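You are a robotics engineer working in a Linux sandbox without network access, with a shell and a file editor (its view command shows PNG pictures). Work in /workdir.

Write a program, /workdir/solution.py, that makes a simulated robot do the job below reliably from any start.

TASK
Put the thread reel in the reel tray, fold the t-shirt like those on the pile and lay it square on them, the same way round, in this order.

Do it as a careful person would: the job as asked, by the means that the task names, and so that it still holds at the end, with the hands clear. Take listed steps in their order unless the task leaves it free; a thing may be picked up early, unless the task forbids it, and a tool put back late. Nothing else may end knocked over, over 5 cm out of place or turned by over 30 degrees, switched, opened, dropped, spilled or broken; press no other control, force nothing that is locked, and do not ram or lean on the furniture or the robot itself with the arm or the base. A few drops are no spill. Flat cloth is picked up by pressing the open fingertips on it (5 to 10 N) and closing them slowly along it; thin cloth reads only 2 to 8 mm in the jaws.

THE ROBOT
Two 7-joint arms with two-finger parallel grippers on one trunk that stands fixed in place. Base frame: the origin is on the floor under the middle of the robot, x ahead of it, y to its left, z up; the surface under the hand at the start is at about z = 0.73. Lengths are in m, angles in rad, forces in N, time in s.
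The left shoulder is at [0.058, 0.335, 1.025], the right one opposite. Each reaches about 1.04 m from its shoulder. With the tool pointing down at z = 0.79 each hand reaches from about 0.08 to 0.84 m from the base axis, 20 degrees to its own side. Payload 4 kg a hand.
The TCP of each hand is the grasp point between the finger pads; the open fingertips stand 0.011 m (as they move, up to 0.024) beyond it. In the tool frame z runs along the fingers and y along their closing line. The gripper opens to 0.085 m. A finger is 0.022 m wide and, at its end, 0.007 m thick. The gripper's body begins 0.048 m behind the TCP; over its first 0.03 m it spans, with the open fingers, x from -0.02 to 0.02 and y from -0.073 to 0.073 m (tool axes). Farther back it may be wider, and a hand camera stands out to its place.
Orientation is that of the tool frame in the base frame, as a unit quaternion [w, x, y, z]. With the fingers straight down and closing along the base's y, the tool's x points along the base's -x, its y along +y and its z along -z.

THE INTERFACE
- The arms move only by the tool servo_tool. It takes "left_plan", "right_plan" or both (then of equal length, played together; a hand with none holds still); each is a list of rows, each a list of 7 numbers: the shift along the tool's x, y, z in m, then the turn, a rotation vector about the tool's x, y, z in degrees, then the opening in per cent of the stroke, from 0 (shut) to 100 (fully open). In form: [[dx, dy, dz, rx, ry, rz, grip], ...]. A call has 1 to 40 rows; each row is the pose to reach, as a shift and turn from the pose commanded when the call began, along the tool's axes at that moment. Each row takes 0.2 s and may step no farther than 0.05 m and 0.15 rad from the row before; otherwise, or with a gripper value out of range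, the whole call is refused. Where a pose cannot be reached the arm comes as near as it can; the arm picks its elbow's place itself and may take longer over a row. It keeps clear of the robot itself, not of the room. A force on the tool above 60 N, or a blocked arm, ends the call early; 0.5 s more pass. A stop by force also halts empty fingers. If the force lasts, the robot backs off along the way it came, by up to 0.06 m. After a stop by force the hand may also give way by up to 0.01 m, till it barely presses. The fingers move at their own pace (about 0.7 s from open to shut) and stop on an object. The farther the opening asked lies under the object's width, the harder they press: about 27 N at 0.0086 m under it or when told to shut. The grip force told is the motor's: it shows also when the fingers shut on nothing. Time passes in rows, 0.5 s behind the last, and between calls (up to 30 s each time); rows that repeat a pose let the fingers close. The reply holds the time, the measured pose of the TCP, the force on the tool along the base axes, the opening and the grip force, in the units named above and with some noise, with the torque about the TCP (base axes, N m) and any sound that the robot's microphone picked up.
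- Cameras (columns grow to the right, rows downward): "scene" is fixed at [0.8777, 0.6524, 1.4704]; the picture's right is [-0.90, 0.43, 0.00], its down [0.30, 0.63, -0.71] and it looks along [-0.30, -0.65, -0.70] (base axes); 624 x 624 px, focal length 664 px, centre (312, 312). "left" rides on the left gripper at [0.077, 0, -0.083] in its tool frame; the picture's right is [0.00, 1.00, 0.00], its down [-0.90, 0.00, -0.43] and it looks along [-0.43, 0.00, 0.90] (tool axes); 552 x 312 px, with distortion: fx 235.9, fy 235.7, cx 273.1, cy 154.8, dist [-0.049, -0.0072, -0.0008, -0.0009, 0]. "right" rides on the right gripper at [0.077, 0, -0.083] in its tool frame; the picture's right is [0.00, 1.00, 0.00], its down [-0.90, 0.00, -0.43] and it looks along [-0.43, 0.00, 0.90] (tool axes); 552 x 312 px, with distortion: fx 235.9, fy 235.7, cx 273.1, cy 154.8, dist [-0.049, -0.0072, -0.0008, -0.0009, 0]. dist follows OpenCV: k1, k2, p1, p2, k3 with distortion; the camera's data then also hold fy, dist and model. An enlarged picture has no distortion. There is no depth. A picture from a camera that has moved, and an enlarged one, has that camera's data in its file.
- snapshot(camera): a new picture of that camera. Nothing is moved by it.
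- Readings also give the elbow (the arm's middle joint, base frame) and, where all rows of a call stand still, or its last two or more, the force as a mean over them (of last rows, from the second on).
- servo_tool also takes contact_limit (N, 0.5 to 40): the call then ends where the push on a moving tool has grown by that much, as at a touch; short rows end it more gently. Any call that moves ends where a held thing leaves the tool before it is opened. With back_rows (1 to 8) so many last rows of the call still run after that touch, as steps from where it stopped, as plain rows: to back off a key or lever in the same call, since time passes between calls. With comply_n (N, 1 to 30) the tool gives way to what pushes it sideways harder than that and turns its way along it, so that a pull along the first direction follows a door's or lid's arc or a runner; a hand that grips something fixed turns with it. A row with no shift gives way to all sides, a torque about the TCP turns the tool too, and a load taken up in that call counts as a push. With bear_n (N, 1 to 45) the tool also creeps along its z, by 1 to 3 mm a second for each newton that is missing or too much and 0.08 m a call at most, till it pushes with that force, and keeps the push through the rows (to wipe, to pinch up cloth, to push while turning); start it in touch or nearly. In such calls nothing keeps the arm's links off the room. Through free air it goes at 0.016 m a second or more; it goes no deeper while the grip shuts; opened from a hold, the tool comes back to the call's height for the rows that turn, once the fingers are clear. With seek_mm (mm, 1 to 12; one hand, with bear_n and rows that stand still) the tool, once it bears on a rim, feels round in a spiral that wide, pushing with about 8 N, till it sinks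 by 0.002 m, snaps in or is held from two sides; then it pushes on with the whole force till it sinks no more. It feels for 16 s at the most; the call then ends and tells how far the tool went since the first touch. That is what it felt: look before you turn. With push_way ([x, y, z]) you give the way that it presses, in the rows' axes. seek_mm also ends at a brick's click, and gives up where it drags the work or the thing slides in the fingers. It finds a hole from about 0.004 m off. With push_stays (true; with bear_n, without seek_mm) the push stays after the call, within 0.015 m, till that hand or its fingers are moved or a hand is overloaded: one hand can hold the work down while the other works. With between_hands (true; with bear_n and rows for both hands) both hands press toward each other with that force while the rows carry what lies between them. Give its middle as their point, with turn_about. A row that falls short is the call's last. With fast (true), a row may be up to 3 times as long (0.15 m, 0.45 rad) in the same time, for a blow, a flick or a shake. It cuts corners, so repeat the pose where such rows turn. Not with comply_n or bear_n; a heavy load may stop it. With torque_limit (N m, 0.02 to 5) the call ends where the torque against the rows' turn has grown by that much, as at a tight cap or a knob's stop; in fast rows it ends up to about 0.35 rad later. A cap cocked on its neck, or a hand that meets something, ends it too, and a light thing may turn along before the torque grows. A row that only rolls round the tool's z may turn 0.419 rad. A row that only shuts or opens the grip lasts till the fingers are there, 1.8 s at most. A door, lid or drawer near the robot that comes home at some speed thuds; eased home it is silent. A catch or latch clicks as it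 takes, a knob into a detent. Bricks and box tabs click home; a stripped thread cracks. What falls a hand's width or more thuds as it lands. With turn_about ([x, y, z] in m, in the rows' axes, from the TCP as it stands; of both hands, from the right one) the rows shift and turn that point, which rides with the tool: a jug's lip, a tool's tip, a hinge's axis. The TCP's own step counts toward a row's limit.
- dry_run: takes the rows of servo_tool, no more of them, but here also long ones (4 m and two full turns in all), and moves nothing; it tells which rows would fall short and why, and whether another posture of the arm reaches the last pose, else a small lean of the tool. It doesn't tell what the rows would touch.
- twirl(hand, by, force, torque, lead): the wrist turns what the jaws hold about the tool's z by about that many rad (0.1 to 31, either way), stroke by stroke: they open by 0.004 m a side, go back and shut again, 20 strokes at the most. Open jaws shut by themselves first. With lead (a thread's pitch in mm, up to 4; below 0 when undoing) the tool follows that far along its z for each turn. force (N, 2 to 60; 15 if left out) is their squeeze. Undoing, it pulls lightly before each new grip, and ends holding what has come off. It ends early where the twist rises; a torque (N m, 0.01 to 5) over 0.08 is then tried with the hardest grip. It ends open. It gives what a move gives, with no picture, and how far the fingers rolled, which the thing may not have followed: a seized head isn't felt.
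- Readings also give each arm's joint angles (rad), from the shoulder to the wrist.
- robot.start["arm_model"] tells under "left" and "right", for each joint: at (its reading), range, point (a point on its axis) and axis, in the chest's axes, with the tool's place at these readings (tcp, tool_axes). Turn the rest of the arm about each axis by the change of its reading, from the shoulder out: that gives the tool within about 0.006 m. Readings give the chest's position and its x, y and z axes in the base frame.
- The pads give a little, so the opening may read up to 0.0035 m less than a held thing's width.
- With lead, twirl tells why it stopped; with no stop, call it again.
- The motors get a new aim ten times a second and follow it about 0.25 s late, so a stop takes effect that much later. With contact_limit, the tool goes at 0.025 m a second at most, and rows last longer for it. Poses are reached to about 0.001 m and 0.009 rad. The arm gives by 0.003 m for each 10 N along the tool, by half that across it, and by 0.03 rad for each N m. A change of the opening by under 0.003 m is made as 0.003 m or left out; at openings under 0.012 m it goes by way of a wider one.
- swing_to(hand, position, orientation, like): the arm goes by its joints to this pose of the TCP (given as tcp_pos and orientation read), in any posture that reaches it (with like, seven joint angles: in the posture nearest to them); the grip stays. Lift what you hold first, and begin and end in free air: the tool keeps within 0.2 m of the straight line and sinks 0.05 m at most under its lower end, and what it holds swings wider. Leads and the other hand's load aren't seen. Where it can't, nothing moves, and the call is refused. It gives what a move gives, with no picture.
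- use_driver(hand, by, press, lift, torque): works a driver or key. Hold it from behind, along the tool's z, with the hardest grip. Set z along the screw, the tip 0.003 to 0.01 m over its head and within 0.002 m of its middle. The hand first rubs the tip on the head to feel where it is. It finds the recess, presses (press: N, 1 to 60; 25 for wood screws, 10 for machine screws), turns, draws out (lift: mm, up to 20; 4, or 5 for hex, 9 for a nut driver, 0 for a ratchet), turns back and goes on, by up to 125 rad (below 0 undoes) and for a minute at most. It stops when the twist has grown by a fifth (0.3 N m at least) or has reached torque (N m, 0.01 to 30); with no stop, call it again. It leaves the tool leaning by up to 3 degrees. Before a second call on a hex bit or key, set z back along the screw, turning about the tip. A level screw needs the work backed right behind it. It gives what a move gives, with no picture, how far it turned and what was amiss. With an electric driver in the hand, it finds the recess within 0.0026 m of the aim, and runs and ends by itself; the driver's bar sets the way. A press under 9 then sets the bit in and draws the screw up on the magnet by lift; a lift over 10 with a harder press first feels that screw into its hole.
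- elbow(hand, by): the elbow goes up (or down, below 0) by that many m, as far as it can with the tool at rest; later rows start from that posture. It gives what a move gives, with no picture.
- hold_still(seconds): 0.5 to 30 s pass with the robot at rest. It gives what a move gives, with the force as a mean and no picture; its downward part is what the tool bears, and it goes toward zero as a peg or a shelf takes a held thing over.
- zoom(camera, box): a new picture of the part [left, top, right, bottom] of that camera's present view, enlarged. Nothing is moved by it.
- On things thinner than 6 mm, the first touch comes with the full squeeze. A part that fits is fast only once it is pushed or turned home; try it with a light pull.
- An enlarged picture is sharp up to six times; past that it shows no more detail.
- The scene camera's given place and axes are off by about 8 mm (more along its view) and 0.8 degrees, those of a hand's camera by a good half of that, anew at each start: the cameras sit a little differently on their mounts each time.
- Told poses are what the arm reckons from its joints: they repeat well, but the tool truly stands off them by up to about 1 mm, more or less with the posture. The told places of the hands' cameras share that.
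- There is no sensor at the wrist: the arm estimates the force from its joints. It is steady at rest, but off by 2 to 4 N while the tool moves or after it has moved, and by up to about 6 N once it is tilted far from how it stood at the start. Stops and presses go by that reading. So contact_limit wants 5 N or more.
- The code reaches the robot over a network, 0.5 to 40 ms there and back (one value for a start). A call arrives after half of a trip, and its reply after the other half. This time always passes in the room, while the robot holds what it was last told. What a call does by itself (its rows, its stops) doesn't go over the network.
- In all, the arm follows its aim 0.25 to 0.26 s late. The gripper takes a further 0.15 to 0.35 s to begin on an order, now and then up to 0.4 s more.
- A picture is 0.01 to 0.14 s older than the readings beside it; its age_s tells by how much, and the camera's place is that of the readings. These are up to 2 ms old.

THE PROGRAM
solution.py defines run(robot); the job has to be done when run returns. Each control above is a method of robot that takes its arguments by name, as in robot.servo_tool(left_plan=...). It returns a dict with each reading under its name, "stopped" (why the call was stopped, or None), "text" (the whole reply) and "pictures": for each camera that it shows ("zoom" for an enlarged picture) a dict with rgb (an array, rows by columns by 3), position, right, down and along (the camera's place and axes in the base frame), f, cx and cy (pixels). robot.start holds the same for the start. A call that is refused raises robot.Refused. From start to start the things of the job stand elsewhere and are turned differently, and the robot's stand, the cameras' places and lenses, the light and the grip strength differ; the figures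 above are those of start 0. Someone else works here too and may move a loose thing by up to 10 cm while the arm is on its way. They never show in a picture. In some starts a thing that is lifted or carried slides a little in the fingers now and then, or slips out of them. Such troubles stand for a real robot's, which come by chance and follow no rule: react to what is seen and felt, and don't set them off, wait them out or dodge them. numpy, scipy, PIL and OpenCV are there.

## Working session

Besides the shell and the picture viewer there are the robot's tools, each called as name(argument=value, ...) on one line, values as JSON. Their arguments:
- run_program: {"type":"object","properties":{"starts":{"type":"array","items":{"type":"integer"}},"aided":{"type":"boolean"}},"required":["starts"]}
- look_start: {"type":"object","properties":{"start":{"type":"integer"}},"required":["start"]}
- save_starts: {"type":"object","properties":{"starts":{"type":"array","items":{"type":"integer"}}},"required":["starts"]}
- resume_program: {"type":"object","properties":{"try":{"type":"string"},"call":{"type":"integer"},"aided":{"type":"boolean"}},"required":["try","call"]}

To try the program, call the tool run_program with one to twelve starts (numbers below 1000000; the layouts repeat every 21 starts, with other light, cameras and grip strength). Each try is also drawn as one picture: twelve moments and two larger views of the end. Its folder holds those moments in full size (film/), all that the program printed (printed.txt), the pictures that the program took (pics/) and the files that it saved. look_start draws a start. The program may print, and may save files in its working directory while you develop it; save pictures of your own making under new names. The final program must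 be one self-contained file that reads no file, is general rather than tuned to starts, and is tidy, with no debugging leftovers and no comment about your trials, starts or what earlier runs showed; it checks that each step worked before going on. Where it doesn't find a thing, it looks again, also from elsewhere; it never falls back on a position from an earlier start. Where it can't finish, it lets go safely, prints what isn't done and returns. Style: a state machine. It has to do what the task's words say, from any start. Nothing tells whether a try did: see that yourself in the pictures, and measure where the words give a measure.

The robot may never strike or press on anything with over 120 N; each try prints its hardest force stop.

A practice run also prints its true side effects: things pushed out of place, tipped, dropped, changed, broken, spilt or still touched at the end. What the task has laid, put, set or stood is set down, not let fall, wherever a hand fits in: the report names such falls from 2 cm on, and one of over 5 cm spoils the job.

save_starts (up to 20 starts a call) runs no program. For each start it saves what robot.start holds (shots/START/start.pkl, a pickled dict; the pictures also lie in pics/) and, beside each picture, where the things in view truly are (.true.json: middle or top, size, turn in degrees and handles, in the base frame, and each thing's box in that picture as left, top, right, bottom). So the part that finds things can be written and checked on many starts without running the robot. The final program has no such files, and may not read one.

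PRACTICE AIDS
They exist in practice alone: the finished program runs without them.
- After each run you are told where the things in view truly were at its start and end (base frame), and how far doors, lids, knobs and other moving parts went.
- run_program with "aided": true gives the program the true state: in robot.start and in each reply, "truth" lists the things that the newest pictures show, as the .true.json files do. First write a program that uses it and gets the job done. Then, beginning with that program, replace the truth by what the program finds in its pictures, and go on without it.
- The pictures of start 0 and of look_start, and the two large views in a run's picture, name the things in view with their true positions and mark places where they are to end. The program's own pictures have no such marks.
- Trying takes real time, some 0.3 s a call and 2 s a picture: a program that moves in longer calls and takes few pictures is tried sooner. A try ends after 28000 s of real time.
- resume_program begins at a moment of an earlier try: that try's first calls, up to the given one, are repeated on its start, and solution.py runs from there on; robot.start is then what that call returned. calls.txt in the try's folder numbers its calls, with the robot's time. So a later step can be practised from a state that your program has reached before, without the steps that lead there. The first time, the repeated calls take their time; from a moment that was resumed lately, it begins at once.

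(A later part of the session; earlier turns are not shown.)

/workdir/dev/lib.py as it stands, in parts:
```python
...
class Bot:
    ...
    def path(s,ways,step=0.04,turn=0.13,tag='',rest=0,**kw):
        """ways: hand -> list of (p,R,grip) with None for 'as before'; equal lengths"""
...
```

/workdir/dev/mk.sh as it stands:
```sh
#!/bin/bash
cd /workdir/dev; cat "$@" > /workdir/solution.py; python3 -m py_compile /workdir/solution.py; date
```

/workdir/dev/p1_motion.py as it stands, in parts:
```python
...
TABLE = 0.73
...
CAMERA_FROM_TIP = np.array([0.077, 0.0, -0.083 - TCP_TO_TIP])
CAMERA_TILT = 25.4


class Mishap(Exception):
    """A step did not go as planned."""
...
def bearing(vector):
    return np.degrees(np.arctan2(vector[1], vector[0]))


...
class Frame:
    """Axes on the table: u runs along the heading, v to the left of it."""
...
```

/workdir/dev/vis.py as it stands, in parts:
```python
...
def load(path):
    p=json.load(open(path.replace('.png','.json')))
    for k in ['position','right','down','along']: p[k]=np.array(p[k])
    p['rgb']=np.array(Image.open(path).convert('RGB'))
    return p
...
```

```bash
cd /workdir; ls shots/7 shots/7/pics runs/006_start7 runs/006_start7/pics; cat shots/7/pics/000_scene.true.json; echo; cat shots/7/pics/000_left.json; nproc; free -g; python3 - <<'E'
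import pickle,numpy as np
for s in range(20):
    d=pickle.load(open(f'shots/{s}/start.pkl','rb'))
    print(s,d['left_tcp_pos'],d['left_joint angles'],d['right_tcp_pos'],d['right_joint angles'])
E
```

```text
runs/006_start7:
calls.txt
film
film.png
pics
printed.txt
solution.py

runs/006_start7/pics:
000_left.json
000_left.png
000_right.json
000_right.png
000_scene.json
000_scene.png
002_left.json
002_left.png
003_right.json
003_right.png
006_left.json
006_left.png
007_right.json
007_right.png
008_zoom.json
008_zoom.png
010_left.json
010_left.png
011_right.json
011_right.png

shots/7:
pics
start.pkl

shots/7/pics:
000_left.json
000_left.png
000_left.true.json
000_right.json
000_right.png
000_right.true.json
000_scene.json
000_scene.png
000_scene.true.json
{"time_s": 0.0, "things": [{"name": "thread reel", "centre": [0.655, 0.389, 0.751], "size": [0.032, 0.032, 0.042], "yaw": 171.0, "tilt": 0, "foot_top_z": [0.73, 0.772], "box": [225, 543, 261, 600]}, {"name": "reel tray", "top": [0.763, -0.219, 0.734], "size": [0.094, 0.094], "yaw": -106.0}, {"name": "yellow t-shirt", "centre": [0.628, 0.162, 0.732], "corners": [[0.717, -0.046, 0.733], [0.713, 0.372, 0.733], [0.444, 0.294, 0.735], [0.447, 0.025, 0.732]], "top_z": 0.739, "own_corners": [[0.447, 0.025, 0.732], [0.444, 0.294, 0.735], [0.713, 0.372, 0.733], [0.717, -0.046, 0.733]], "lies_open": 1.0, "neck": [0.788, 0.164, 0.732], "box": [102, 323, 429, 581]}, {"name": "folded yellow t-shirt", "centre": [0.568, -0.185, 0.76], "size": [0.163, 0.178, 0.02], "yaw": -78.0, "tilt": 0, "foot_top_z": [0.75, 0.77], "box": [210, 222, 329, 288]}, {"name": "folded yellow t-shirt", "centre": [0.568, -0.188, 0.74], "size": [0.163, 0.178, 0.02], "yaw": -81.0, "tilt": 0, "foot_top_z": [0.728, 0.752], "box": [214, 259, 330, 295]}]}
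{"position": [0.4632, 0.3163, 1.0638], "right": [0.0004, 1.0, 0.0008], "down": [0.9032, -0.0007, 0.4292], "along": [0.4292, 0.0005, -0.9032], "f": 235.9, "cx": 273.1, "cy": 154.8, "fy": 235.7, "dist": [-0.049, -0.0072, -0.0008, -0.0009, 0], "model": "radial", "age_s": 0.032}2
               total        used        free      shared  buff/cache   available
Mem:               3           0           3           0           0           3
Swap:              0           0           0
0 [0.5276, 0.2314, 1.0218] [-0.358, 0.613, -1.005, 1.372, 0.511, 1.429, 2.51] [0.5002, -0.2125, 1.0563] [-0.29, 0.492, -0.899, 1.368, 0.38, 1.457, 2.548]
1 [0.4846, 0.2478, 1.046] [-0.457, 0.482, -1.021, 1.47, 0.412, 1.421, 2.566] [0.502, -0.2077, 1.016] [-0.302, 0.546, -0.942, 1.454, 0.443, 1.367, 2.482]
2 [0.4137, 0.6436, 0.9727] [-0.628, 0.449, 0.148, 1.522, -0.068, 1.176, -2.353] [0.4825, -0.2504, 1.0003] [-0.424, 0.483, -0.922, 1.585, 0.398, 1.274, 2.581]
3 [0.5618, 0.3601, 0.9829] [0.375, 0.578, 0.747, 1.405, -0.396, 1.314, -2.751] [0.5215, -0.1509, 1.0188] [-0.04, 0.56, -0.709, 1.321, 0.356, 1.386, 2.489]
4 [0.4943, 0.2262, 1.0069] [-0.152, 0.422, -0.567, 1.524, 0.232, 1.264, 2.695] [0.5239, -0.1455, 0.9697] [-0.056, 0.627, -0.754, 1.407, 0.433, 1.276, 2.412]
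5 [0.5541, 0.3041, 0.9742] [-0.489, 0.693, -0.984, 1.414, 0.578, 1.339, 2.625] [0.5144, -0.1761, 1.0139] [-0.143, 0.55, -0.787, 1.388, 0.389, 1.361, 2.491]
6 [0.53, 0.3354, 1.0039] [-0.696, 0.803, -1.384, 1.436, 0.785, 1.531, 2.492] [0.5111, -0.184, 0.9859] [-0.164, 0.562, -0.782, 1.466, 0.401, 1.279, 2.485]
7 [0.5414, 0.3157, 0.9809] [-0.602, 0.763, -1.211, 1.443, 0.714, 1.422, 2.525] [0.4489, -0.1007, 1.0447] [0.155, 0.408, -0.569, 1.417, 0.22, 1.381, 2.41]
8 [0.5182, 0.163, 0.9827] [-0.103, 0.59, -0.763, 1.426, 0.412, 1.29, 2.454] [0.4933, -0.2291, 1.0158] [-0.436, 0.576, -1.105, 1.501, 0.518, 1.382, 2.44]
9 [0.484, 0.2475, 1.0197] [-0.122, 0.356, -0.44, 1.546, 0.157, 1.274, 2.803] [0.5196, -0.1605, 1.0202] [-0.038, 0.538, -0.665, 1.335, 0.33, 1.377, 2.52]
10 [0.4488, 0.1002, 1.06] [0.248, 0.377, -0.424, 1.381, 0.155, 1.415, 2.471] [0.481, -0.2524, 1.0033] [-0.436, 0.478, -0.93, 1.585, 0.394, 1.279, 2.587]
11 [0.5647, 0.2735, 0.9658] [-0.489, 0.864, -1.262, 1.377, 0.817, 1.468, 2.407] [0.5151, -0.1748, 0.991] [-0.143, 0.572, -0.789, 1.433, 0.41, 1.304, 2.466]
12 [0.4814, 0.2527, 1.0189] [-0.485, 0.503, -1.038, 1.548, 0.442, 1.346, 2.543] [0.5078, -0.1935, 1.0303] [-0.236, 0.541, -0.894, 1.388, 0.419, 1.408, 2.489]
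13 [0.5089, 0.3659, 1.0208] [-0.789, 0.684, -1.297, 1.468, 0.658, 1.48, 2.637] [0.4481, -0.1023, 1.0368] [0.147, 0.41, -0.574, 1.442, 0.223, 1.354, 2.41]
14 [0.5107, 0.1854, 1.0412] [-0.178, 0.525, -0.824, 1.344, 0.38, 1.433, 2.513] [0.5421, -0.3147, 0.963] [-0.579, 0.752, -1.136, 1.475, 0.686, 1.356, 2.541]
15 [0.4854, 0.2444, 1.0606] [-0.372, 0.424, -0.869, 1.429, 0.323, 1.435, 2.646] [0.4436, -0.1197, 1.0536] [0.038, 0.391, -0.686, 1.44, 0.248, 1.398, 2.414]
16 [0.5044, 0.2905, 1.0518] [-0.532, 0.513, -1.019, 1.408, 0.435, 1.457, 2.665] [0.4412, -0.1292, 1.0677] [-0.002, 0.37, -0.709, 1.426, 0.239, 1.431, 2.435]
17 [0.4558, 0.2965, 1.053] [-0.752, 0.494, -1.293, 1.562, 0.478, 1.447, 2.573] [0.5033, -0.2055, 1.0128] [-0.286, 0.545, -0.92, 1.457, 0.436, 1.353, 2.485]
18 [0.5107, 0.1875, 1.0258] [-0.14, 0.506, -0.728, 1.388, 0.337, 1.372, 2.553] [0.5128, -0.1805, 1.0173] [-0.159, 0.545, -0.801, 1.389, 0.389, 1.368, 2.496]
19 [0.5509, 0.2999, 0.9857] [-0.562, 0.805, -1.262, 1.396, 0.761, 1.475, 2.473] [0.436, -0.1463, 1.048] [-0.056, 0.351, -0.717, 1.517, 0.234, 1.36, 2.463]
```

View /workdir/start0/pics/000_scene.png

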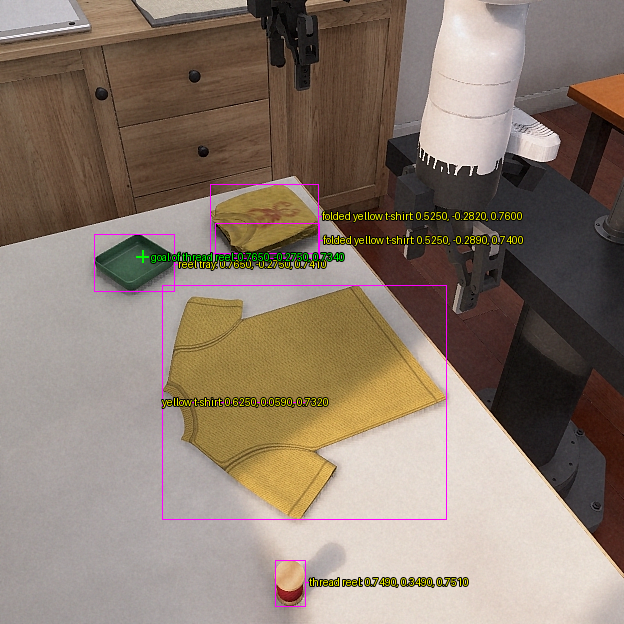

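```bash
cd /workdir; python3 - <<'E'
from PIL import Image
import glob
rows=[]
for s in [0,8,10,14]:
    rows.append([Image.open(f'runs/006_start{s}/pics/{n}.png').convert('RGB') for n in ['000_left','006_left','007_right']])
W=Image.new('RGB',(552*3,312*4))
for i,r in enumerate(rows):
    for j,im in enumerate(r): W.paste(im,(j*552,i*312))
W.save('pics/s.jpg',quality=90)
E
```

```text
(no output)
```

View /workdir/pics/s.jpg

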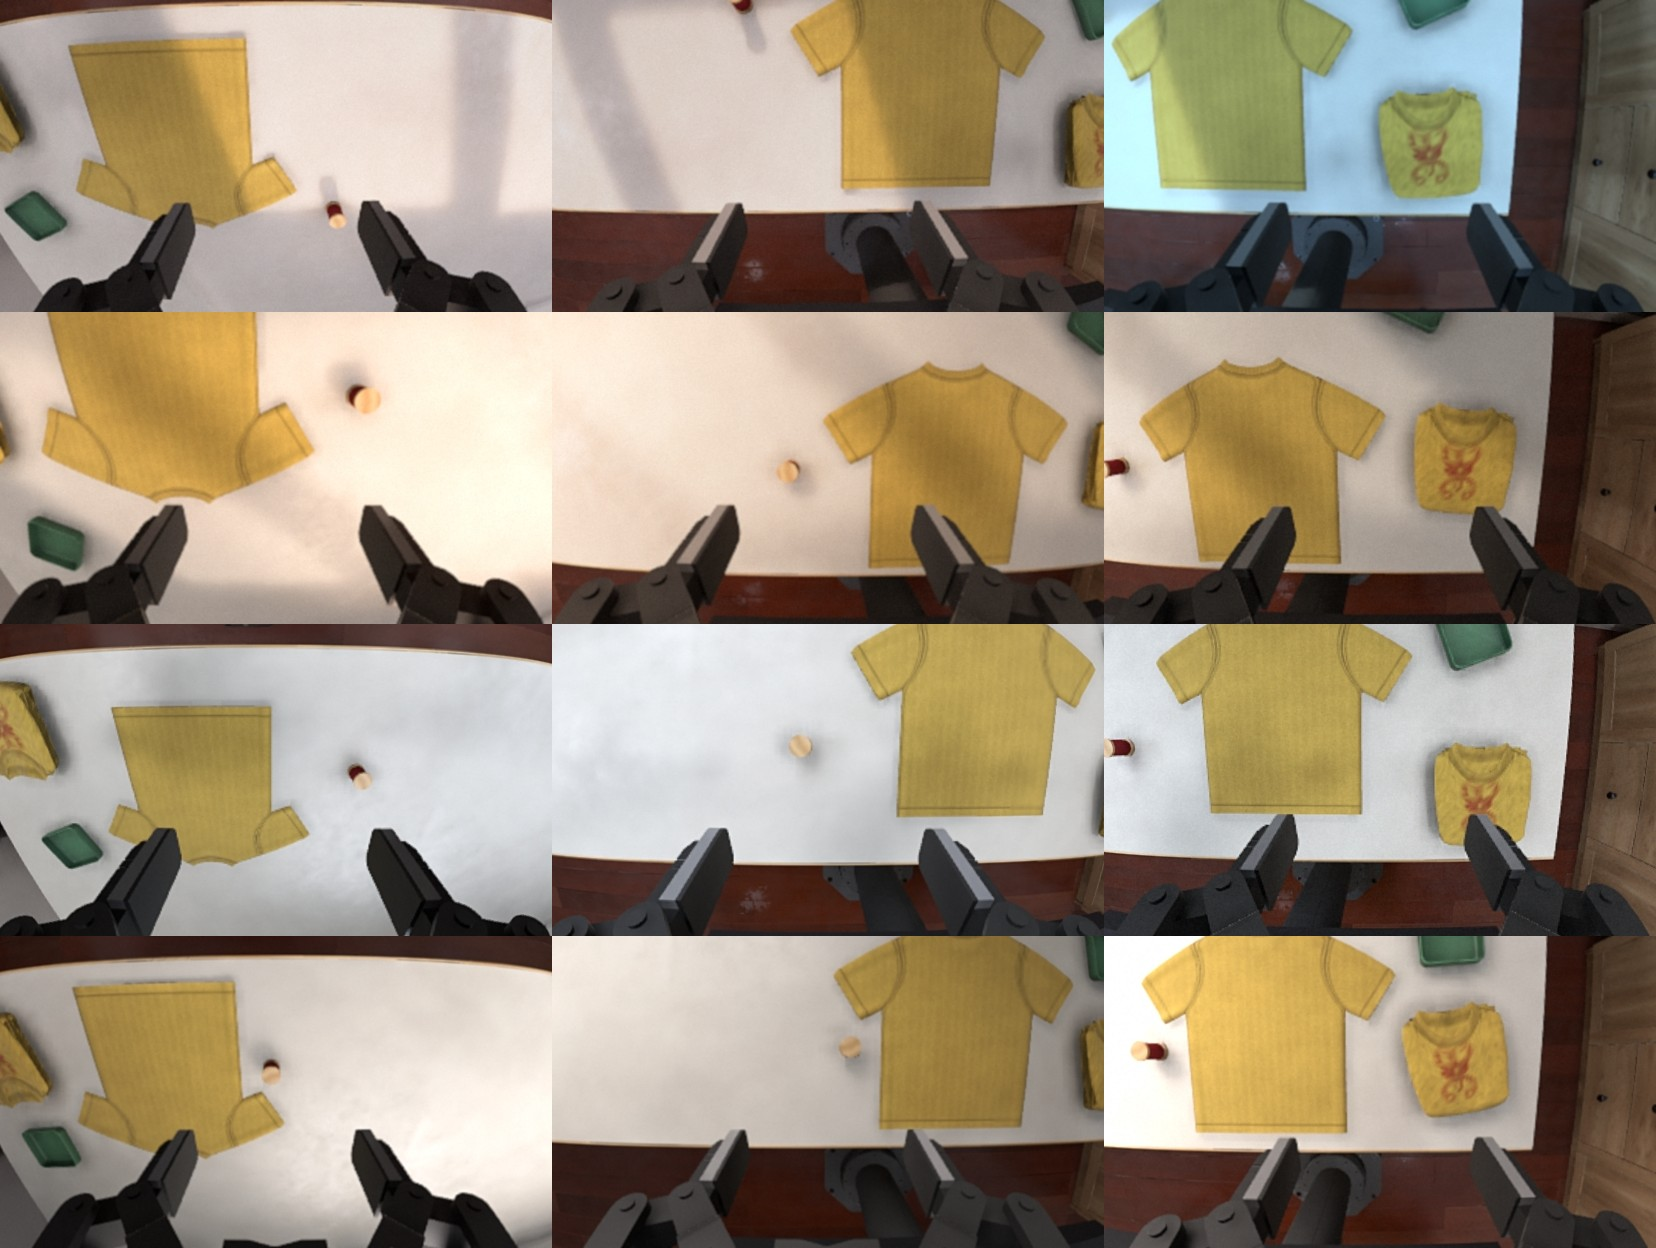

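```bash
cd /workdir; cat > dev/truth.py <<'E'
import json,glob,numpy as np
def truth(s):
    T={}
    for f in sorted(glob.glob(f'/workdir/shots/{s}/pics/*.true.json')):
        for t in json.load(open(f))['things']:
            n=t['name']
            if n.startswith('folded'): n='pile' if t['centre'][2]>0.75 else 'pile2'
            T[n]=t
    return T
E
python3 - <<'E'
import sys; sys.path.insert(0,'dev')
from truth import *
import pickle
for s in range(20):
    T=truth(s); r=np.array(T['thread reel']['centre'][:2]); t=np.array(T['reel tray']['top'][:2]); p=T['pile']
    L=np.array([.058,.335]); R=np.array([.058,-.335]); o=np.array(T['yellow t-shirt']['own_corners'])
    d=lambda a,b: round(float(np.linalg.norm(a-b)),2)
    st=pickle.load(open(f'shots/{s}/start.pkl','rb'))
    print(s,'reel',r,'tray',t,'L',d(r,L),d(t,L),'R',d(r,R),d(t,R),'pile',p['centre'][:2],p['yaw']+90,'hem',np.round((o[0]+o[1])[:2]/2,3),'w',d(o[0],o[1]),round(float(np.linalg.norm(o[2]-o[3])),3),'f',round(st['pictures']['left']['f']),round(st['pictures']['right']['f']),st['pictures']['left']['rgb'].shape[:2], st['chest position'])
E
```

```text
Traceback (most recent call last):
  File "<stdin>", line 5, in <module>
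KeyError: 'top'
```

```bash
cd /workdir; python3 - <<'E'
import sys; sys.path.insert(0,'dev')
from truth import *
import pickle
for s in range(20):
    T=truth(s); r=np.array(T['thread reel']['centre'][:2]); tt=T['reel tray']; t=np.array((tt.get('top') or tt.get('centre'))[:2]); p=T['pile']
    L=np.array([.058,.335]); R=np.array([.058,-.335]); o=np.array(T['yellow t-shirt']['own_corners'])
    d=lambda a,b: round(float(np.linalg.norm(a-b)),2)
    st=pickle.load(open(f'shots/{s}/start.pkl','rb'))
    print(s,'reel',r,'tray',t,'L',d(r,L),d(t,L),'R',d(r,R),d(t,R),'pile',p['centre'][:2],p['yaw']+90,'hem',np.round((o[0]+o[1])[:2]/2,3),'w',round(float(np.linalg.norm(o[0]-o[1])),3),round(float(np.linalg.norm(o[2]-o[3])),3),'f',round(st['pictures']['left']['f']),round(st['pictures']['right']['f']), st['chest position'])
E
```

```text
0 reel [0.749 0.349] tray [ 0.765 -0.275] L 0.69 0.93 R 0.97 0.71 pile [0.525, -0.282] 4.0 hem [0.442 0.06 ] w 0.269 0.419 f 236 236 [0.0003, -0.0002, 1.0248]
1 reel [0.593 0.219] tray [ 0.762 -0.257] L 0.55 0.92 R 0.77 0.71 pile [0.491, -0.313] -8.0 hem [0.378 0.024] w 0.269 0.418 f 236 236 [0.0001, -0.0002, 1.0248]
2 reel [0.719 0.209] tray [ 0.732 -0.276] L 0.67 0.91 R 0.86 0.68 pile [0.495, -0.325] 5.0 hem [0.385 0.016] w 0.269 0.418 f 236 236 [0.0001, -0.0001, 1.0248]
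3 reel [0.547 0.367] tray [ 0.728 -0.158] L 0.49 0.83 R 0.86 0.69 pile [0.5, -0.235] -11.0 hem [0.407 0.111] w 0.27 0.419 f 236 236 [-0.0, -0.0001, 1.0248]
4 reel [0.728 0.343] tray [ 0.761 -0.196] L 0.67 0.88 R 0.95 0.72 pile [0.49, -0.229] 0.0 hem [0.37 0.12] w 0.269 0.418 f 236 236 [0.0, 0.0, 1.0248]
5 reel [0.508 0.352] tray [ 0.701 -0.302] L 0.45 0.91 R 0.82 0.64 pile [0.492, -0.277] 5.0 hem [0.349 0.082] w 0.27 0.418 f 236 236 [-0.0, -0.0, 1.0247]
6 reel [0.659 0.362] tray [ 0.745 -0.174] L 0.6 0.86 R 0.92 0.71 pile [0.489, -0.228] 13.0 hem [0.33  0.116] w 0.269 0.418 f 236 236 [-0.0002, -0.0001, 1.0249]
7 reel [0.655 0.389] tray [ 0.763 -0.219] L 0.6 0.9 R 0.94 0.71 pile [0.568, -0.185] 12.0 hem [0.446 0.16 ] w 0.269 0.418 f 236 236 [-0.0, 0.0001, 1.025]
8 reel [0.497 0.278] tray [ 0.768 -0.257] L 0.44 0.92 R 0.75 0.71 pile [0.51, -0.329] -4.0 hem [0.318 0.006] w 0.269 0.419 f 236 236 [0.0, -0.0, 1.0249]
9 reel [0.73  0.382] tray [ 0.746 -0.232] L 0.67 0.89 R 0.98 0.7 pile [0.508, -0.269] -15.0 hem [0.4   0.064] w 0.269 0.418 f 236 236 [0.0001, -0.0, 1.0247]
10 reel [0.555 0.255] tray [ 0.736 -0.347] L 0.5 0.96 R 0.77 0.68 pile [0.476, -0.368] 0.0 hem [ 0.438 -0.037] w 0.269 0.418 f 236 236 [0.0, 0.0, 1.0247]
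11 reel [0.414 0.301] tray [ 0.698 -0.237] L 0.36 0.86 R 0.73 0.65 pile [0.486, -0.294] -2.0 hem [0.338 0.052] w 0.269 0.418 f 236 236 [-0.0001, -0.0002, 1.0248]
12 reel [0.697 0.264] tray [ 0.765 -0.26 ] L 0.64 0.92 R 0.88 0.71 pile [0.554, -0.326] -5.0 hem [0.376 0.005] w 0.269 0.418 f 236 236 [-0.0001, -0.0001, 1.0247]
13 reel [0.72  0.295] tray [ 0.706 -0.118] L 0.66 0.79 R 0.91 0.68 pile [0.448, -0.153] 0.0 hem [0.334 0.14 ] w 0.269 0.418 f 236 236 [-0.0, -0.0002, 1.025]
14 reel [0.576 0.181] tray [ 0.758 -0.311] L 0.54 0.95 R 0.73 0.7 pile [0.558, -0.322] 11.0 hem [ 0.434 -0.01 ] w 0.269 0.418 f 236 236 [-0.0, 0.0, 1.0247]
15 reel [0.523 0.304] tray [ 0.725 -0.153] L 0.47 0.83 R 0.79 0.69 pile [0.493, -0.236] 6.0 hem [0.384 0.09 ] w 0.269 0.418 f 236 236 [-0.0, 0.0002, 1.0249]
16 reel [0.609 0.32 ] tray [ 0.774 -0.274] L 0.55 0.94 R 0.86 0.72 pile [0.535, -0.286] -1.0 hem [0.411 0.085] w 0.269 0.417 f 236 236 [0.0001, 0.0, 1.0248]
17 reel [0.578 0.318] tray [ 0.751 -0.178] L 0.52 0.86 R 0.83 0.71 pile [0.504, -0.273] -3.0 hem [0.384 0.039] w 0.269 0.418 f 236 236 [0.0, -0.0, 1.0248]
18 reel [0.514 0.198] tray [ 0.761 -0.265] L 0.48 0.92 R 0.7 0.71 pile [0.544, -0.329] -15.0 hem [0.377 0.004] w 0.269 0.418 f 236 236 [0.0, -0.0, 1.0249]
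19 reel [0.543 0.332] tray [ 0.672 -0.291] L 0.49 0.88 R 0.82 0.62 pile [0.439, -0.241] 5.0 hem [0.378 0.06 ] w 0.269 0.418 f 236 236 [0.0, 0.0001, 1.0248]
```

```bash
cd /workdir/dev; cat > p2_vision.py <<'E'


# ---------------------------------------------------------------- pictures

class View:
    """A picture: its colours, told relative to the table's, and where its pixels lie in the room."""

    def __init__(self, picture, hand=None, tool=None, mount=np.zeros(6)):
        self.picture, self.hand, self.mount = picture, hand, mount
        self.lens = np.array([[picture["f"], 0, picture["cx"] - 0.5],
                              [0, picture.get("fy", picture["f"]), picture["cy"] - 0.5], [0, 0, 1]])
        self.distortion = np.array(picture.get("dist") or [0.0] * 5, float)
        rgb = cv2.GaussianBlur(np.asarray(picture["rgb"], np.float32), (0, 0), 0.6) + 4
        self.clear = self._clear_of_fingers(tool, rgb.shape[:2])
        redness, yellowness = np.log(rgb[..., 0] / rgb[..., 1]), np.log(rgb[..., 1] / rgb[..., 2])
        bright = self.clear & (rgb[..., 1] > 0.55 * np.percentile(rgb[..., 1][self.clear], 95))
        table = bright & (yellowness < np.percentile(yellowness[bright], 15) + 0.2)
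        self.redness = redness - np.median(redness[table])
        self.yellowness = yellowness - np.median(yellowness[table])
        self.light = rgb[..., 1] / np.median(rgb[..., 1][table])

    def _clear_of_fingers(self, tool, shape):
        clear = np.ones(shape, np.uint8)
        if tool is not None:
            position, rotation, opening = tool
            gap = opening / 2 - 0.005
            for side in (1, -1):
                finger = [(x, side * y, z) for x in (-0.016, 0.016) for y, z in
                          ((gap, 0.03 - 0.16 * opening), (gap + 0.02, 0.03 - 0.16 * opening),
                           (gap, -0.035), (gap + 0.055, -0.035))]
                corners = self.pixels(position + np.array(finger) @ rotation.T)
                cv2.fillConvexPoly(clear, cv2.convexHull(corners.astype(np.int32)), 0)
            clear[int(0.9 * shape[0]):] = 0
        return clear > 0

    def camera(self):
        """The camera's place and axes, put right by what is known of its mount."""
        axes = np.array([self.picture[name] for name in ("right", "down", "along")], float).T
        position = np.array(self.picture["position"]) + axes @ self.mount[:3]
        return position, axes @ Rotation.from_rotvec(self.mount[3:], degrees=True).as_matrix()

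    def pixels(self, points):
        position, axes = self.camera()
        local = (points - position) @ axes
        flat = np.clip(local[..., :2] / np.maximum(local[..., 2:], 1e-3), -1.6, 1.6)
        squared = (flat ** 2).sum(-1, keepdims=True)
        flat = flat * (1 + self.distortion[0] * squared + self.distortion[1] * squared ** 2)
        return flat * self.lens.diagonal()[:2] + self.lens[:2, 2]

    def places(self, pixels, height):
        """Where the rays through these pixels are this high above the table, as x and y."""
        position, axes = self.camera()
        flat = cv2.undistortPoints(pixels.reshape(-1, 1, 2).astype(float), self.lens, self.distortion)[:, 0]
        rays = np.column_stack([flat, np.ones(len(flat))]) @ axes.T
        return position[:2] + rays[:, :2] * (TABLE + height - position[2]) / np.minimum(rays[:, 2:], -0.05)

    def from_above(self, layer, height):
        """A layer of the picture laid on MAP at this height, with nan where it is not seen."""
        pixels = self.pixels(np.dstack([MAP, np.full(MAP.shape[:2], TABLE + height)])).astype(np.float32)
        layer = np.where(self.clear, layer, np.nan).astype(np.float32)
        return cv2.remap(layer, pixels[..., 0], pixels[..., 1], cv2.INTER_LINEAR, borderValue=np.nan)

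    def cloth(self):
        return np.minimum.reduce([self.yellowness - 0.28, self.yellowness - self.redness - 0.2,
                                  self.redness + 0.12, self.light - 0.12])

    def green(self):
        return np.minimum(-0.2 - self.redness, self.yellowness + 0.1)

    def thread(self):
        return np.minimum(self.redness - 0.75, 0.3 - self.yellowness)

    def wood(self):
        """From 0 to 1: how much a pixel looks like the reel's bare ends."""
        warm = np.clip((self.redness + self.yellowness - 0.08) / 0.15, 0, 1)
        return warm * (self.cloth() < 0) * (self.redness < 0.45) * (self.light > 0.45)

    def blobs(self, layer, height):
        """The patches where a layer is above zero, the largest first."""
        zoom = 3
        mask = cv2.resize(np.where(self.clear, layer, -1).astype(np.float32), None, fx=zoom, fy=zoom) > 0
        mask = cv2.morphologyEx(mask.astype(np.uint8), cv2.MORPH_OPEN, np.ones((5, 5), np.uint8))
        inner = cv2.erode(self.clear.astype(np.uint8), np.ones((5, 5), np.uint8), borderValue=0)
        found = []
        for contour in cv2.findContours(mask, cv2.RETR_EXTERNAL, cv2.CHAIN_APPROX_NONE)[0]:
            if len(contour) > 12 * zoom:
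                contour = contour[::zoom, 0]
                seen = inner[contour[:, 1] // zoom, contour[:, 0] // zoom] > 0
                found.append(Blob(self, (contour + 0.5) / zoom - 0.5, seen, height))
        return sorted((blob for blob in found if on_map(blob.centre)), key=lambda blob: -blob.area)


class Blob:
    """The outline of a patch in a picture. `seen` marks its true edges, as against where the view ends."""

    def __init__(self, view, pixels, seen, height):
        self.view, self.pixels, self.seen, self.height = view, pixels, seen, height
        self.outline = view.places(pixels, height)
        moments = cv2.moments((self.outline * 1000).astype(np.float32))
        self.area = moments["m00"] / 1e6
        self.centre = np.array([moments["m10"], moments["m01"]]) / max(moments["m00"], 1e-9) / 1000
        self.whole = seen.mean() > 0.97

    def edge(self):
        return self.view.places(self.pixels[self.seen], self.height)


def on_map(xy):
    return bool(np.all(xy > MAP[0, 0]) and np.all(xy < MAP[-1, -1]))


def distances(points, polygon):
    """How far each point lies from the nearest side of a polygon."""
    starts, sides = polygon, np.roll(polygon, -1, axis=0) - polygon
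    offsets = points[:, None] - starts
    shares = np.clip((offsets * sides).sum(-1) / np.maximum((sides ** 2).sum(-1), 1e-12), 0, 1)
    return np.linalg.norm(offsets - shares[..., None] * sides, axis=-1).min(axis=1)
E
python3 - <<'E'
import re
s=open('/workdir/dev/p1_motion.py').read()
s=s.replace('''CAMERA_TILT = 25.4
''','''CAMERA_TILT = 25.4
MAP_STEP = 0.002                  # MAP holds x and y of the cells in which things are looked for
MAP = np.dstack(np.meshgrid(np.arange(0.2, 0.95, MAP_STEP), np.arange(-0.55, 0.6, MAP_STEP), indexing="ij"))
''')
open('/workdir/dev/p1_motion.py','w').write(s)
E
cat > off.py <<'E'
import sys,json,glob,pickle
sys.path.insert(0,'/workdir/dev')
from truth import truth
from PIL import Image
for f in ['p1_motion.py','p2_vision.py']: exec(open('/workdir/dev/'+f).read())
CT=np.array([[0,1,0],[-0.9032,0,-0.4292],[-0.4292,0,0.9032]]).T
def loadview(path,opening=0.085,mount=None):
    p=json.load(open(path.replace('.png','.json'))); p['rgb']=np.array(Image.open(path).convert('RGB'))
    hand='left' if 'left' in path else 'right' if 'right' in path else None
    tool=None
    if hand:
        A=np.array([p[k] for k in ('right','down','along')]).T; R=A@CT.T
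        tool=(np.array(p['position'])-R@np.array([0.077,0,-0.083]),R,opening)
    return View(p,hand,tool,np.zeros(6) if mount is None else mount)
E
cat > t1.py <<'E'
exec(open('/workdir/dev/off.py').read())
ims=[]
for s,n in [(0,'000_left'),(0,'007_right'),(8,'000_left'),(14,'007_right'),(10,'010_left'),(16,'000_right'),(7,'011_right'),(18,'006_left'),(11,'002_left')]:
    v=loadview(f'/workdir/runs/006_start{s}/pics/{n}.png')
    im=v.picture['rgb'].copy(); im[~v.clear]=im[~v.clear]//2+np.array([0,0,100],np.uint8)
    w=v.wood()[...,None]*v.clear[...,None]; im=(im*(1-w)+w*np.array([255,0,255])).astype(np.uint8)
    for layer,c in [(v.cloth(),(255,0,0)),(v.green(),(0,255,0)),(v.thread(),(0,255,255))]:
        for b in v.blobs(layer,0.004):
            for p,ok in zip(b.pixels,b.seen): im[int(round(p[1])),int(round(p[0]))]=c if ok else (255,255,255)
    ims.append(im)
Image.fromarray(np.vstack([np.hstack(ims[i:i+3]) for i in range(0,9,3)])).save('/workdir/pics/s.jpg',quality=92)
E
python3 t1.py
```

```text
(no output)
```

View /workdir/pics/s.jpg

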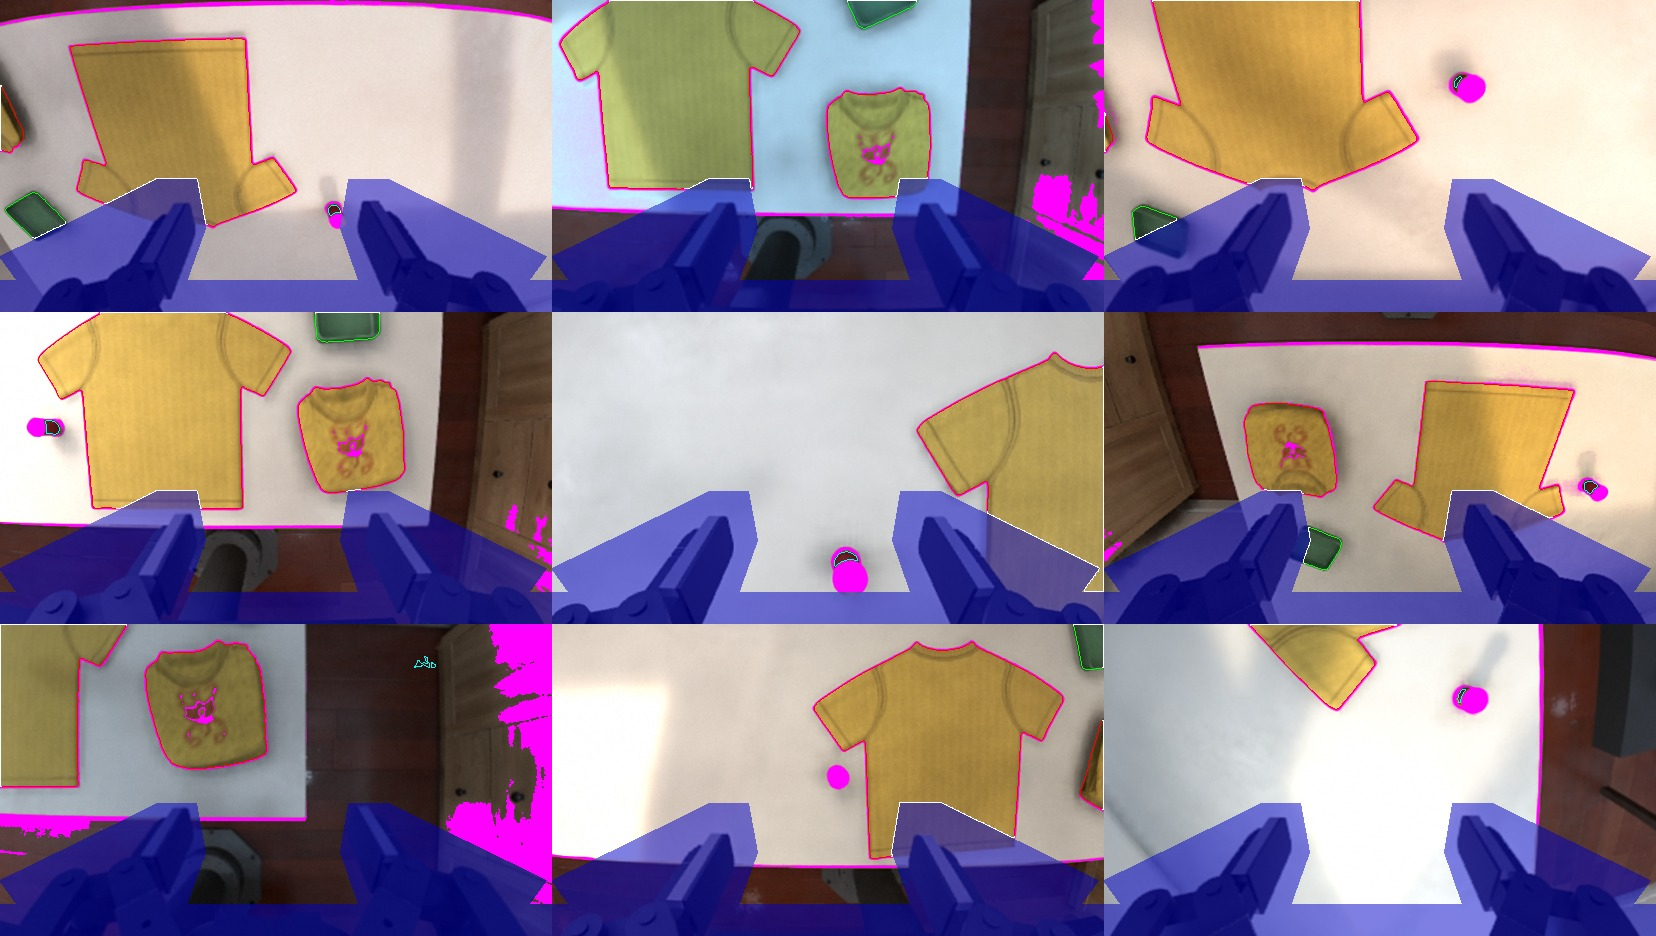

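```bash
cd /workdir/dev; python3 - <<'E'
s=open('p2_vision.py').read()
s=s.replace('''            gap = opening / 2 - 0.005
''','''            gap, end = opening / 2 - 0.003, 0.027 - 0.16 * opening
''').replace('''for x in (-0.016, 0.016) for y, z in
                          ((gap, 0.03 - 0.16 * opening), (gap + 0.02, 0.03 - 0.16 * opening),
                           (gap, -0.035), (gap + 0.055, -0.035))]''','''for x in (-0.014, 0.014) for y, z in
                          ((gap, end), (gap + 0.014, end), (gap, -0.035), (gap + 0.04, -0.035))]''').replace("(self.redness < 0.45)","(self.redness < 0.32)")
open('p2_vision.py','w').write(s)
E
cat > t2.py <<'E'
exec(open('/workdir/dev/off.py').read())
np.set_printoptions(precision=1,suppress=True,linewidth=200)
H0=np.array([(0,0.1345),(0.205,0.1345),(0.19,0.172),(0.265,0.215),(0.345,0.056),(0.355,0.046),(0.343,0.02)])
def poly(H): return np.vstack([H,(H*[1,-1])[::-1]])
out=[]
for s in [0,7,8,10,11,14,16,18]:
    T=truth(s); o=np.array(T['yellow t-shirt']['own_corners']); O=(o[0]+o[1])/2; nk=np.array(T['yellow t-shirt']['neck'])
    F0=Frame(O[0],O[1],bearing(o[1]-o[0])-90)
    bl=[]
    for n in ['000_left','000_right','002_left','003_right','006_left','007_right']:
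        v=loadview(f'/workdir/runs/006_start{s}/pics/{n}.png')
        b=[b for b in v.blobs(v.cloth(),0.004) if abs(F0.local(b.centre)[1])<0.22 and b.area>0.003]
        if b: b=b[0]; b.pixels=b.pixels[::3]; b.seen=b.seen[::3]; bl.append(b)
    def res(p):
        F=Frame(F0.x+p[0]/1000,F0.y+p[1]/1000,F0.heading+p[2]); P=poly(H0+p[15:].reshape(-1,2)/1000)
        r=[]
        for b in bl:
            m=p[3:9] if b.view.hand=='left' else p[9:15]
            b.view.mount=m*[.001,.001,.001,1,1,1]
            r.append(distances(F.local(b.edge()),P)*1000)
        return np.concatenate(r+[p[3:15]/np.tile([4,4,4,.4,.4,.4],2),p[15:]/5])
    r0=res(np.zeros(29))
    f=least_squares(res,np.zeros(29),loss='soft_l1',f_scale=1.0,diff_step=None,x_scale=1,max_nfev=40)
    print(s,'rms',np.sqrt(np.mean(r0**2)).round(2),np.sqrt(np.mean(f.fun**2)).round(2),'pose',f.x[:3],'L',f.x[3:9],'R',f.x[9:15],'neck',F0.local(nk)*1000)
    out.append(H0*1000+f.x[15:].reshape(-1,2))
print(np.mean(out,0),np.std(out,0))
E
time python3 t2.py
```

```text
0 rms 5.49 0.85 pose [ 1.8  1.7 -0.1] L [-1.2 -3.9 -3.7 -0.6  0.   0.7] R [ 0.7 -1.7  5.7 -0.  -0.6  0.1] neck [342.5  -0.2]
7 rms 7.48 2.91 pose [-1.   0.4  0.2] L [ 0.8 -0.6 -7.3 -0.4  0.  -0.2] R [  2.1   5.9 -12.8  -0.5  -0.1   0. ] neck [342.5   0.7]
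8 rms 6.24 1.04 pose [ 0.3 -1.9  0.3] L [ 0.7  3.1  3.9 -0.1 -0.2 -0.6] R [-1.7  1.1  6.5 -0.9 -0.5  0. ] neck [342.5   1.2]
10 rms 5.19 0.82 pose [ 2.   0.3 -0.2] L [-0.3 -3.3 12.  -0.6  0.2 -0. ] R [-1.   4.3 -0.8  0.1 -0.3  0.3] neck [342.5   0.8]
11 rms 5.03 1.83 pose [ 1.5  0.9 -0.1] L [ 1.6  2.5 -1.7 -0.2  0.1  0.6] R [-3.9 -1.3 -7.3 -0.5 -0.1  0.2] neck [342.5   1.2]
14 rms 5.43 0.9 pose [-0.5  0.9  0.1] L [  0.8   3.1 -13.6   0.   -0.3   0.1] R [-4.  -2.2 -0.3  0.1  0.1  0.3] neck [342.5   1.8]
16 rms 6.74 2.15 pose [-0.3  1.2  0. ] L [-0.4  2.6 -8.4 -0.5 -0.5 -0.8] R [-2.1  1.1 -0.1 -0.3  0.1 -0. ] neck [342.2   0.2]
18 rms 10.1 3.75 pose [ 0.8 -0.8 -0.4] L [ 2.  -4.7  6.2  0.2 -0.  -0.5] R [ 7.6  4.7 -6.4 -0.6  0.3  0.9] neck [342.9  -0.5]
[[ -0.5 133.1]
 [206.4 133.5]
 [189.9 172.5]
 [265.9 219.3]
 [347.4  53.8]
 [353.1  46.5]
 [340.9  19.9]] [[0.4 0.4]
 [0.3 0.3]
 [0.5 0.4]
 [0.5 0.3]
 [1.  3. ]
 [0.5 1.1]
 [0.5 1.5]]
real	0m6.038s
user	0m11.503s
sys	0m0.084s
```

```bash
cd /workdir/dev; cat >> t2.py <<'E'
E
python3 - <<'E'
s=open('/workdir/dev/t2.py').read()
s=s.replace("    out.append(","""    res(f.x); F=Frame(F0.x+f.x[0]/1000,F0.y+f.x[1]/1000,F0.heading+f.x[2]); im=np.full((500,560,3),255,np.uint8)
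    for b,c in zip(bl,[(255,0,0),(0,160,0),(0,0,255),(200,0,200),(0,160,160),(0,0,0)]):
        for u,v in F.local(b.edge())*1000: cv2.circle(im,(int(280-v),int(440-u)),1,c,-1)
    ims.append(im)
    out.append(""").replace("out=[]","out=[];ims=[]").replace("[0,7,8,10,11,14,16,18]","[7,16,18]")+"\nImage.fromarray(np.hstack(ims)).save('/workdir/pics/s.jpg',quality=92)"
exec(s)
E
```

```text
7 rms 7.48 2.91 pose [-1.   0.4  0.2] L [ 0.8 -0.6 -7.3 -0.4  0.  -0.2] R [  2.1   5.9 -12.8  -0.5  -0.1   0. ] neck [342.5   0.7]
16 rms 6.74 2.15 pose [-0.3  1.2  0. ] L [-0.4  2.6 -8.4 -0.5 -0.5 -0.8] R [-2.1  1.1 -0.1 -0.3  0.1 -0. ] neck [342.2   0.2]
18 rms 10.1 3.75 pose [ 0.8 -0.8 -0.4] L [ 2.  -4.7  6.2  0.2 -0.  -0.5] R [ 7.6  4.7 -6.4 -0.6  0.3  0.9] neck [342.9  -0.5]
[[ -0.3 133.3]
 [206.2 133.4]
 [190.1 172.6]
 [265.8 219.1]
 [346.9  53.9]
 [353.3  45.8]
 [341.   20.9]] [[0.2 0.2]
 [0.3 0.3]
 [0.7 0.3]
 [0.5 0.3]
 [0.3 0.7]
 [0.6 1. ]
 [0.1 0.5]]
```

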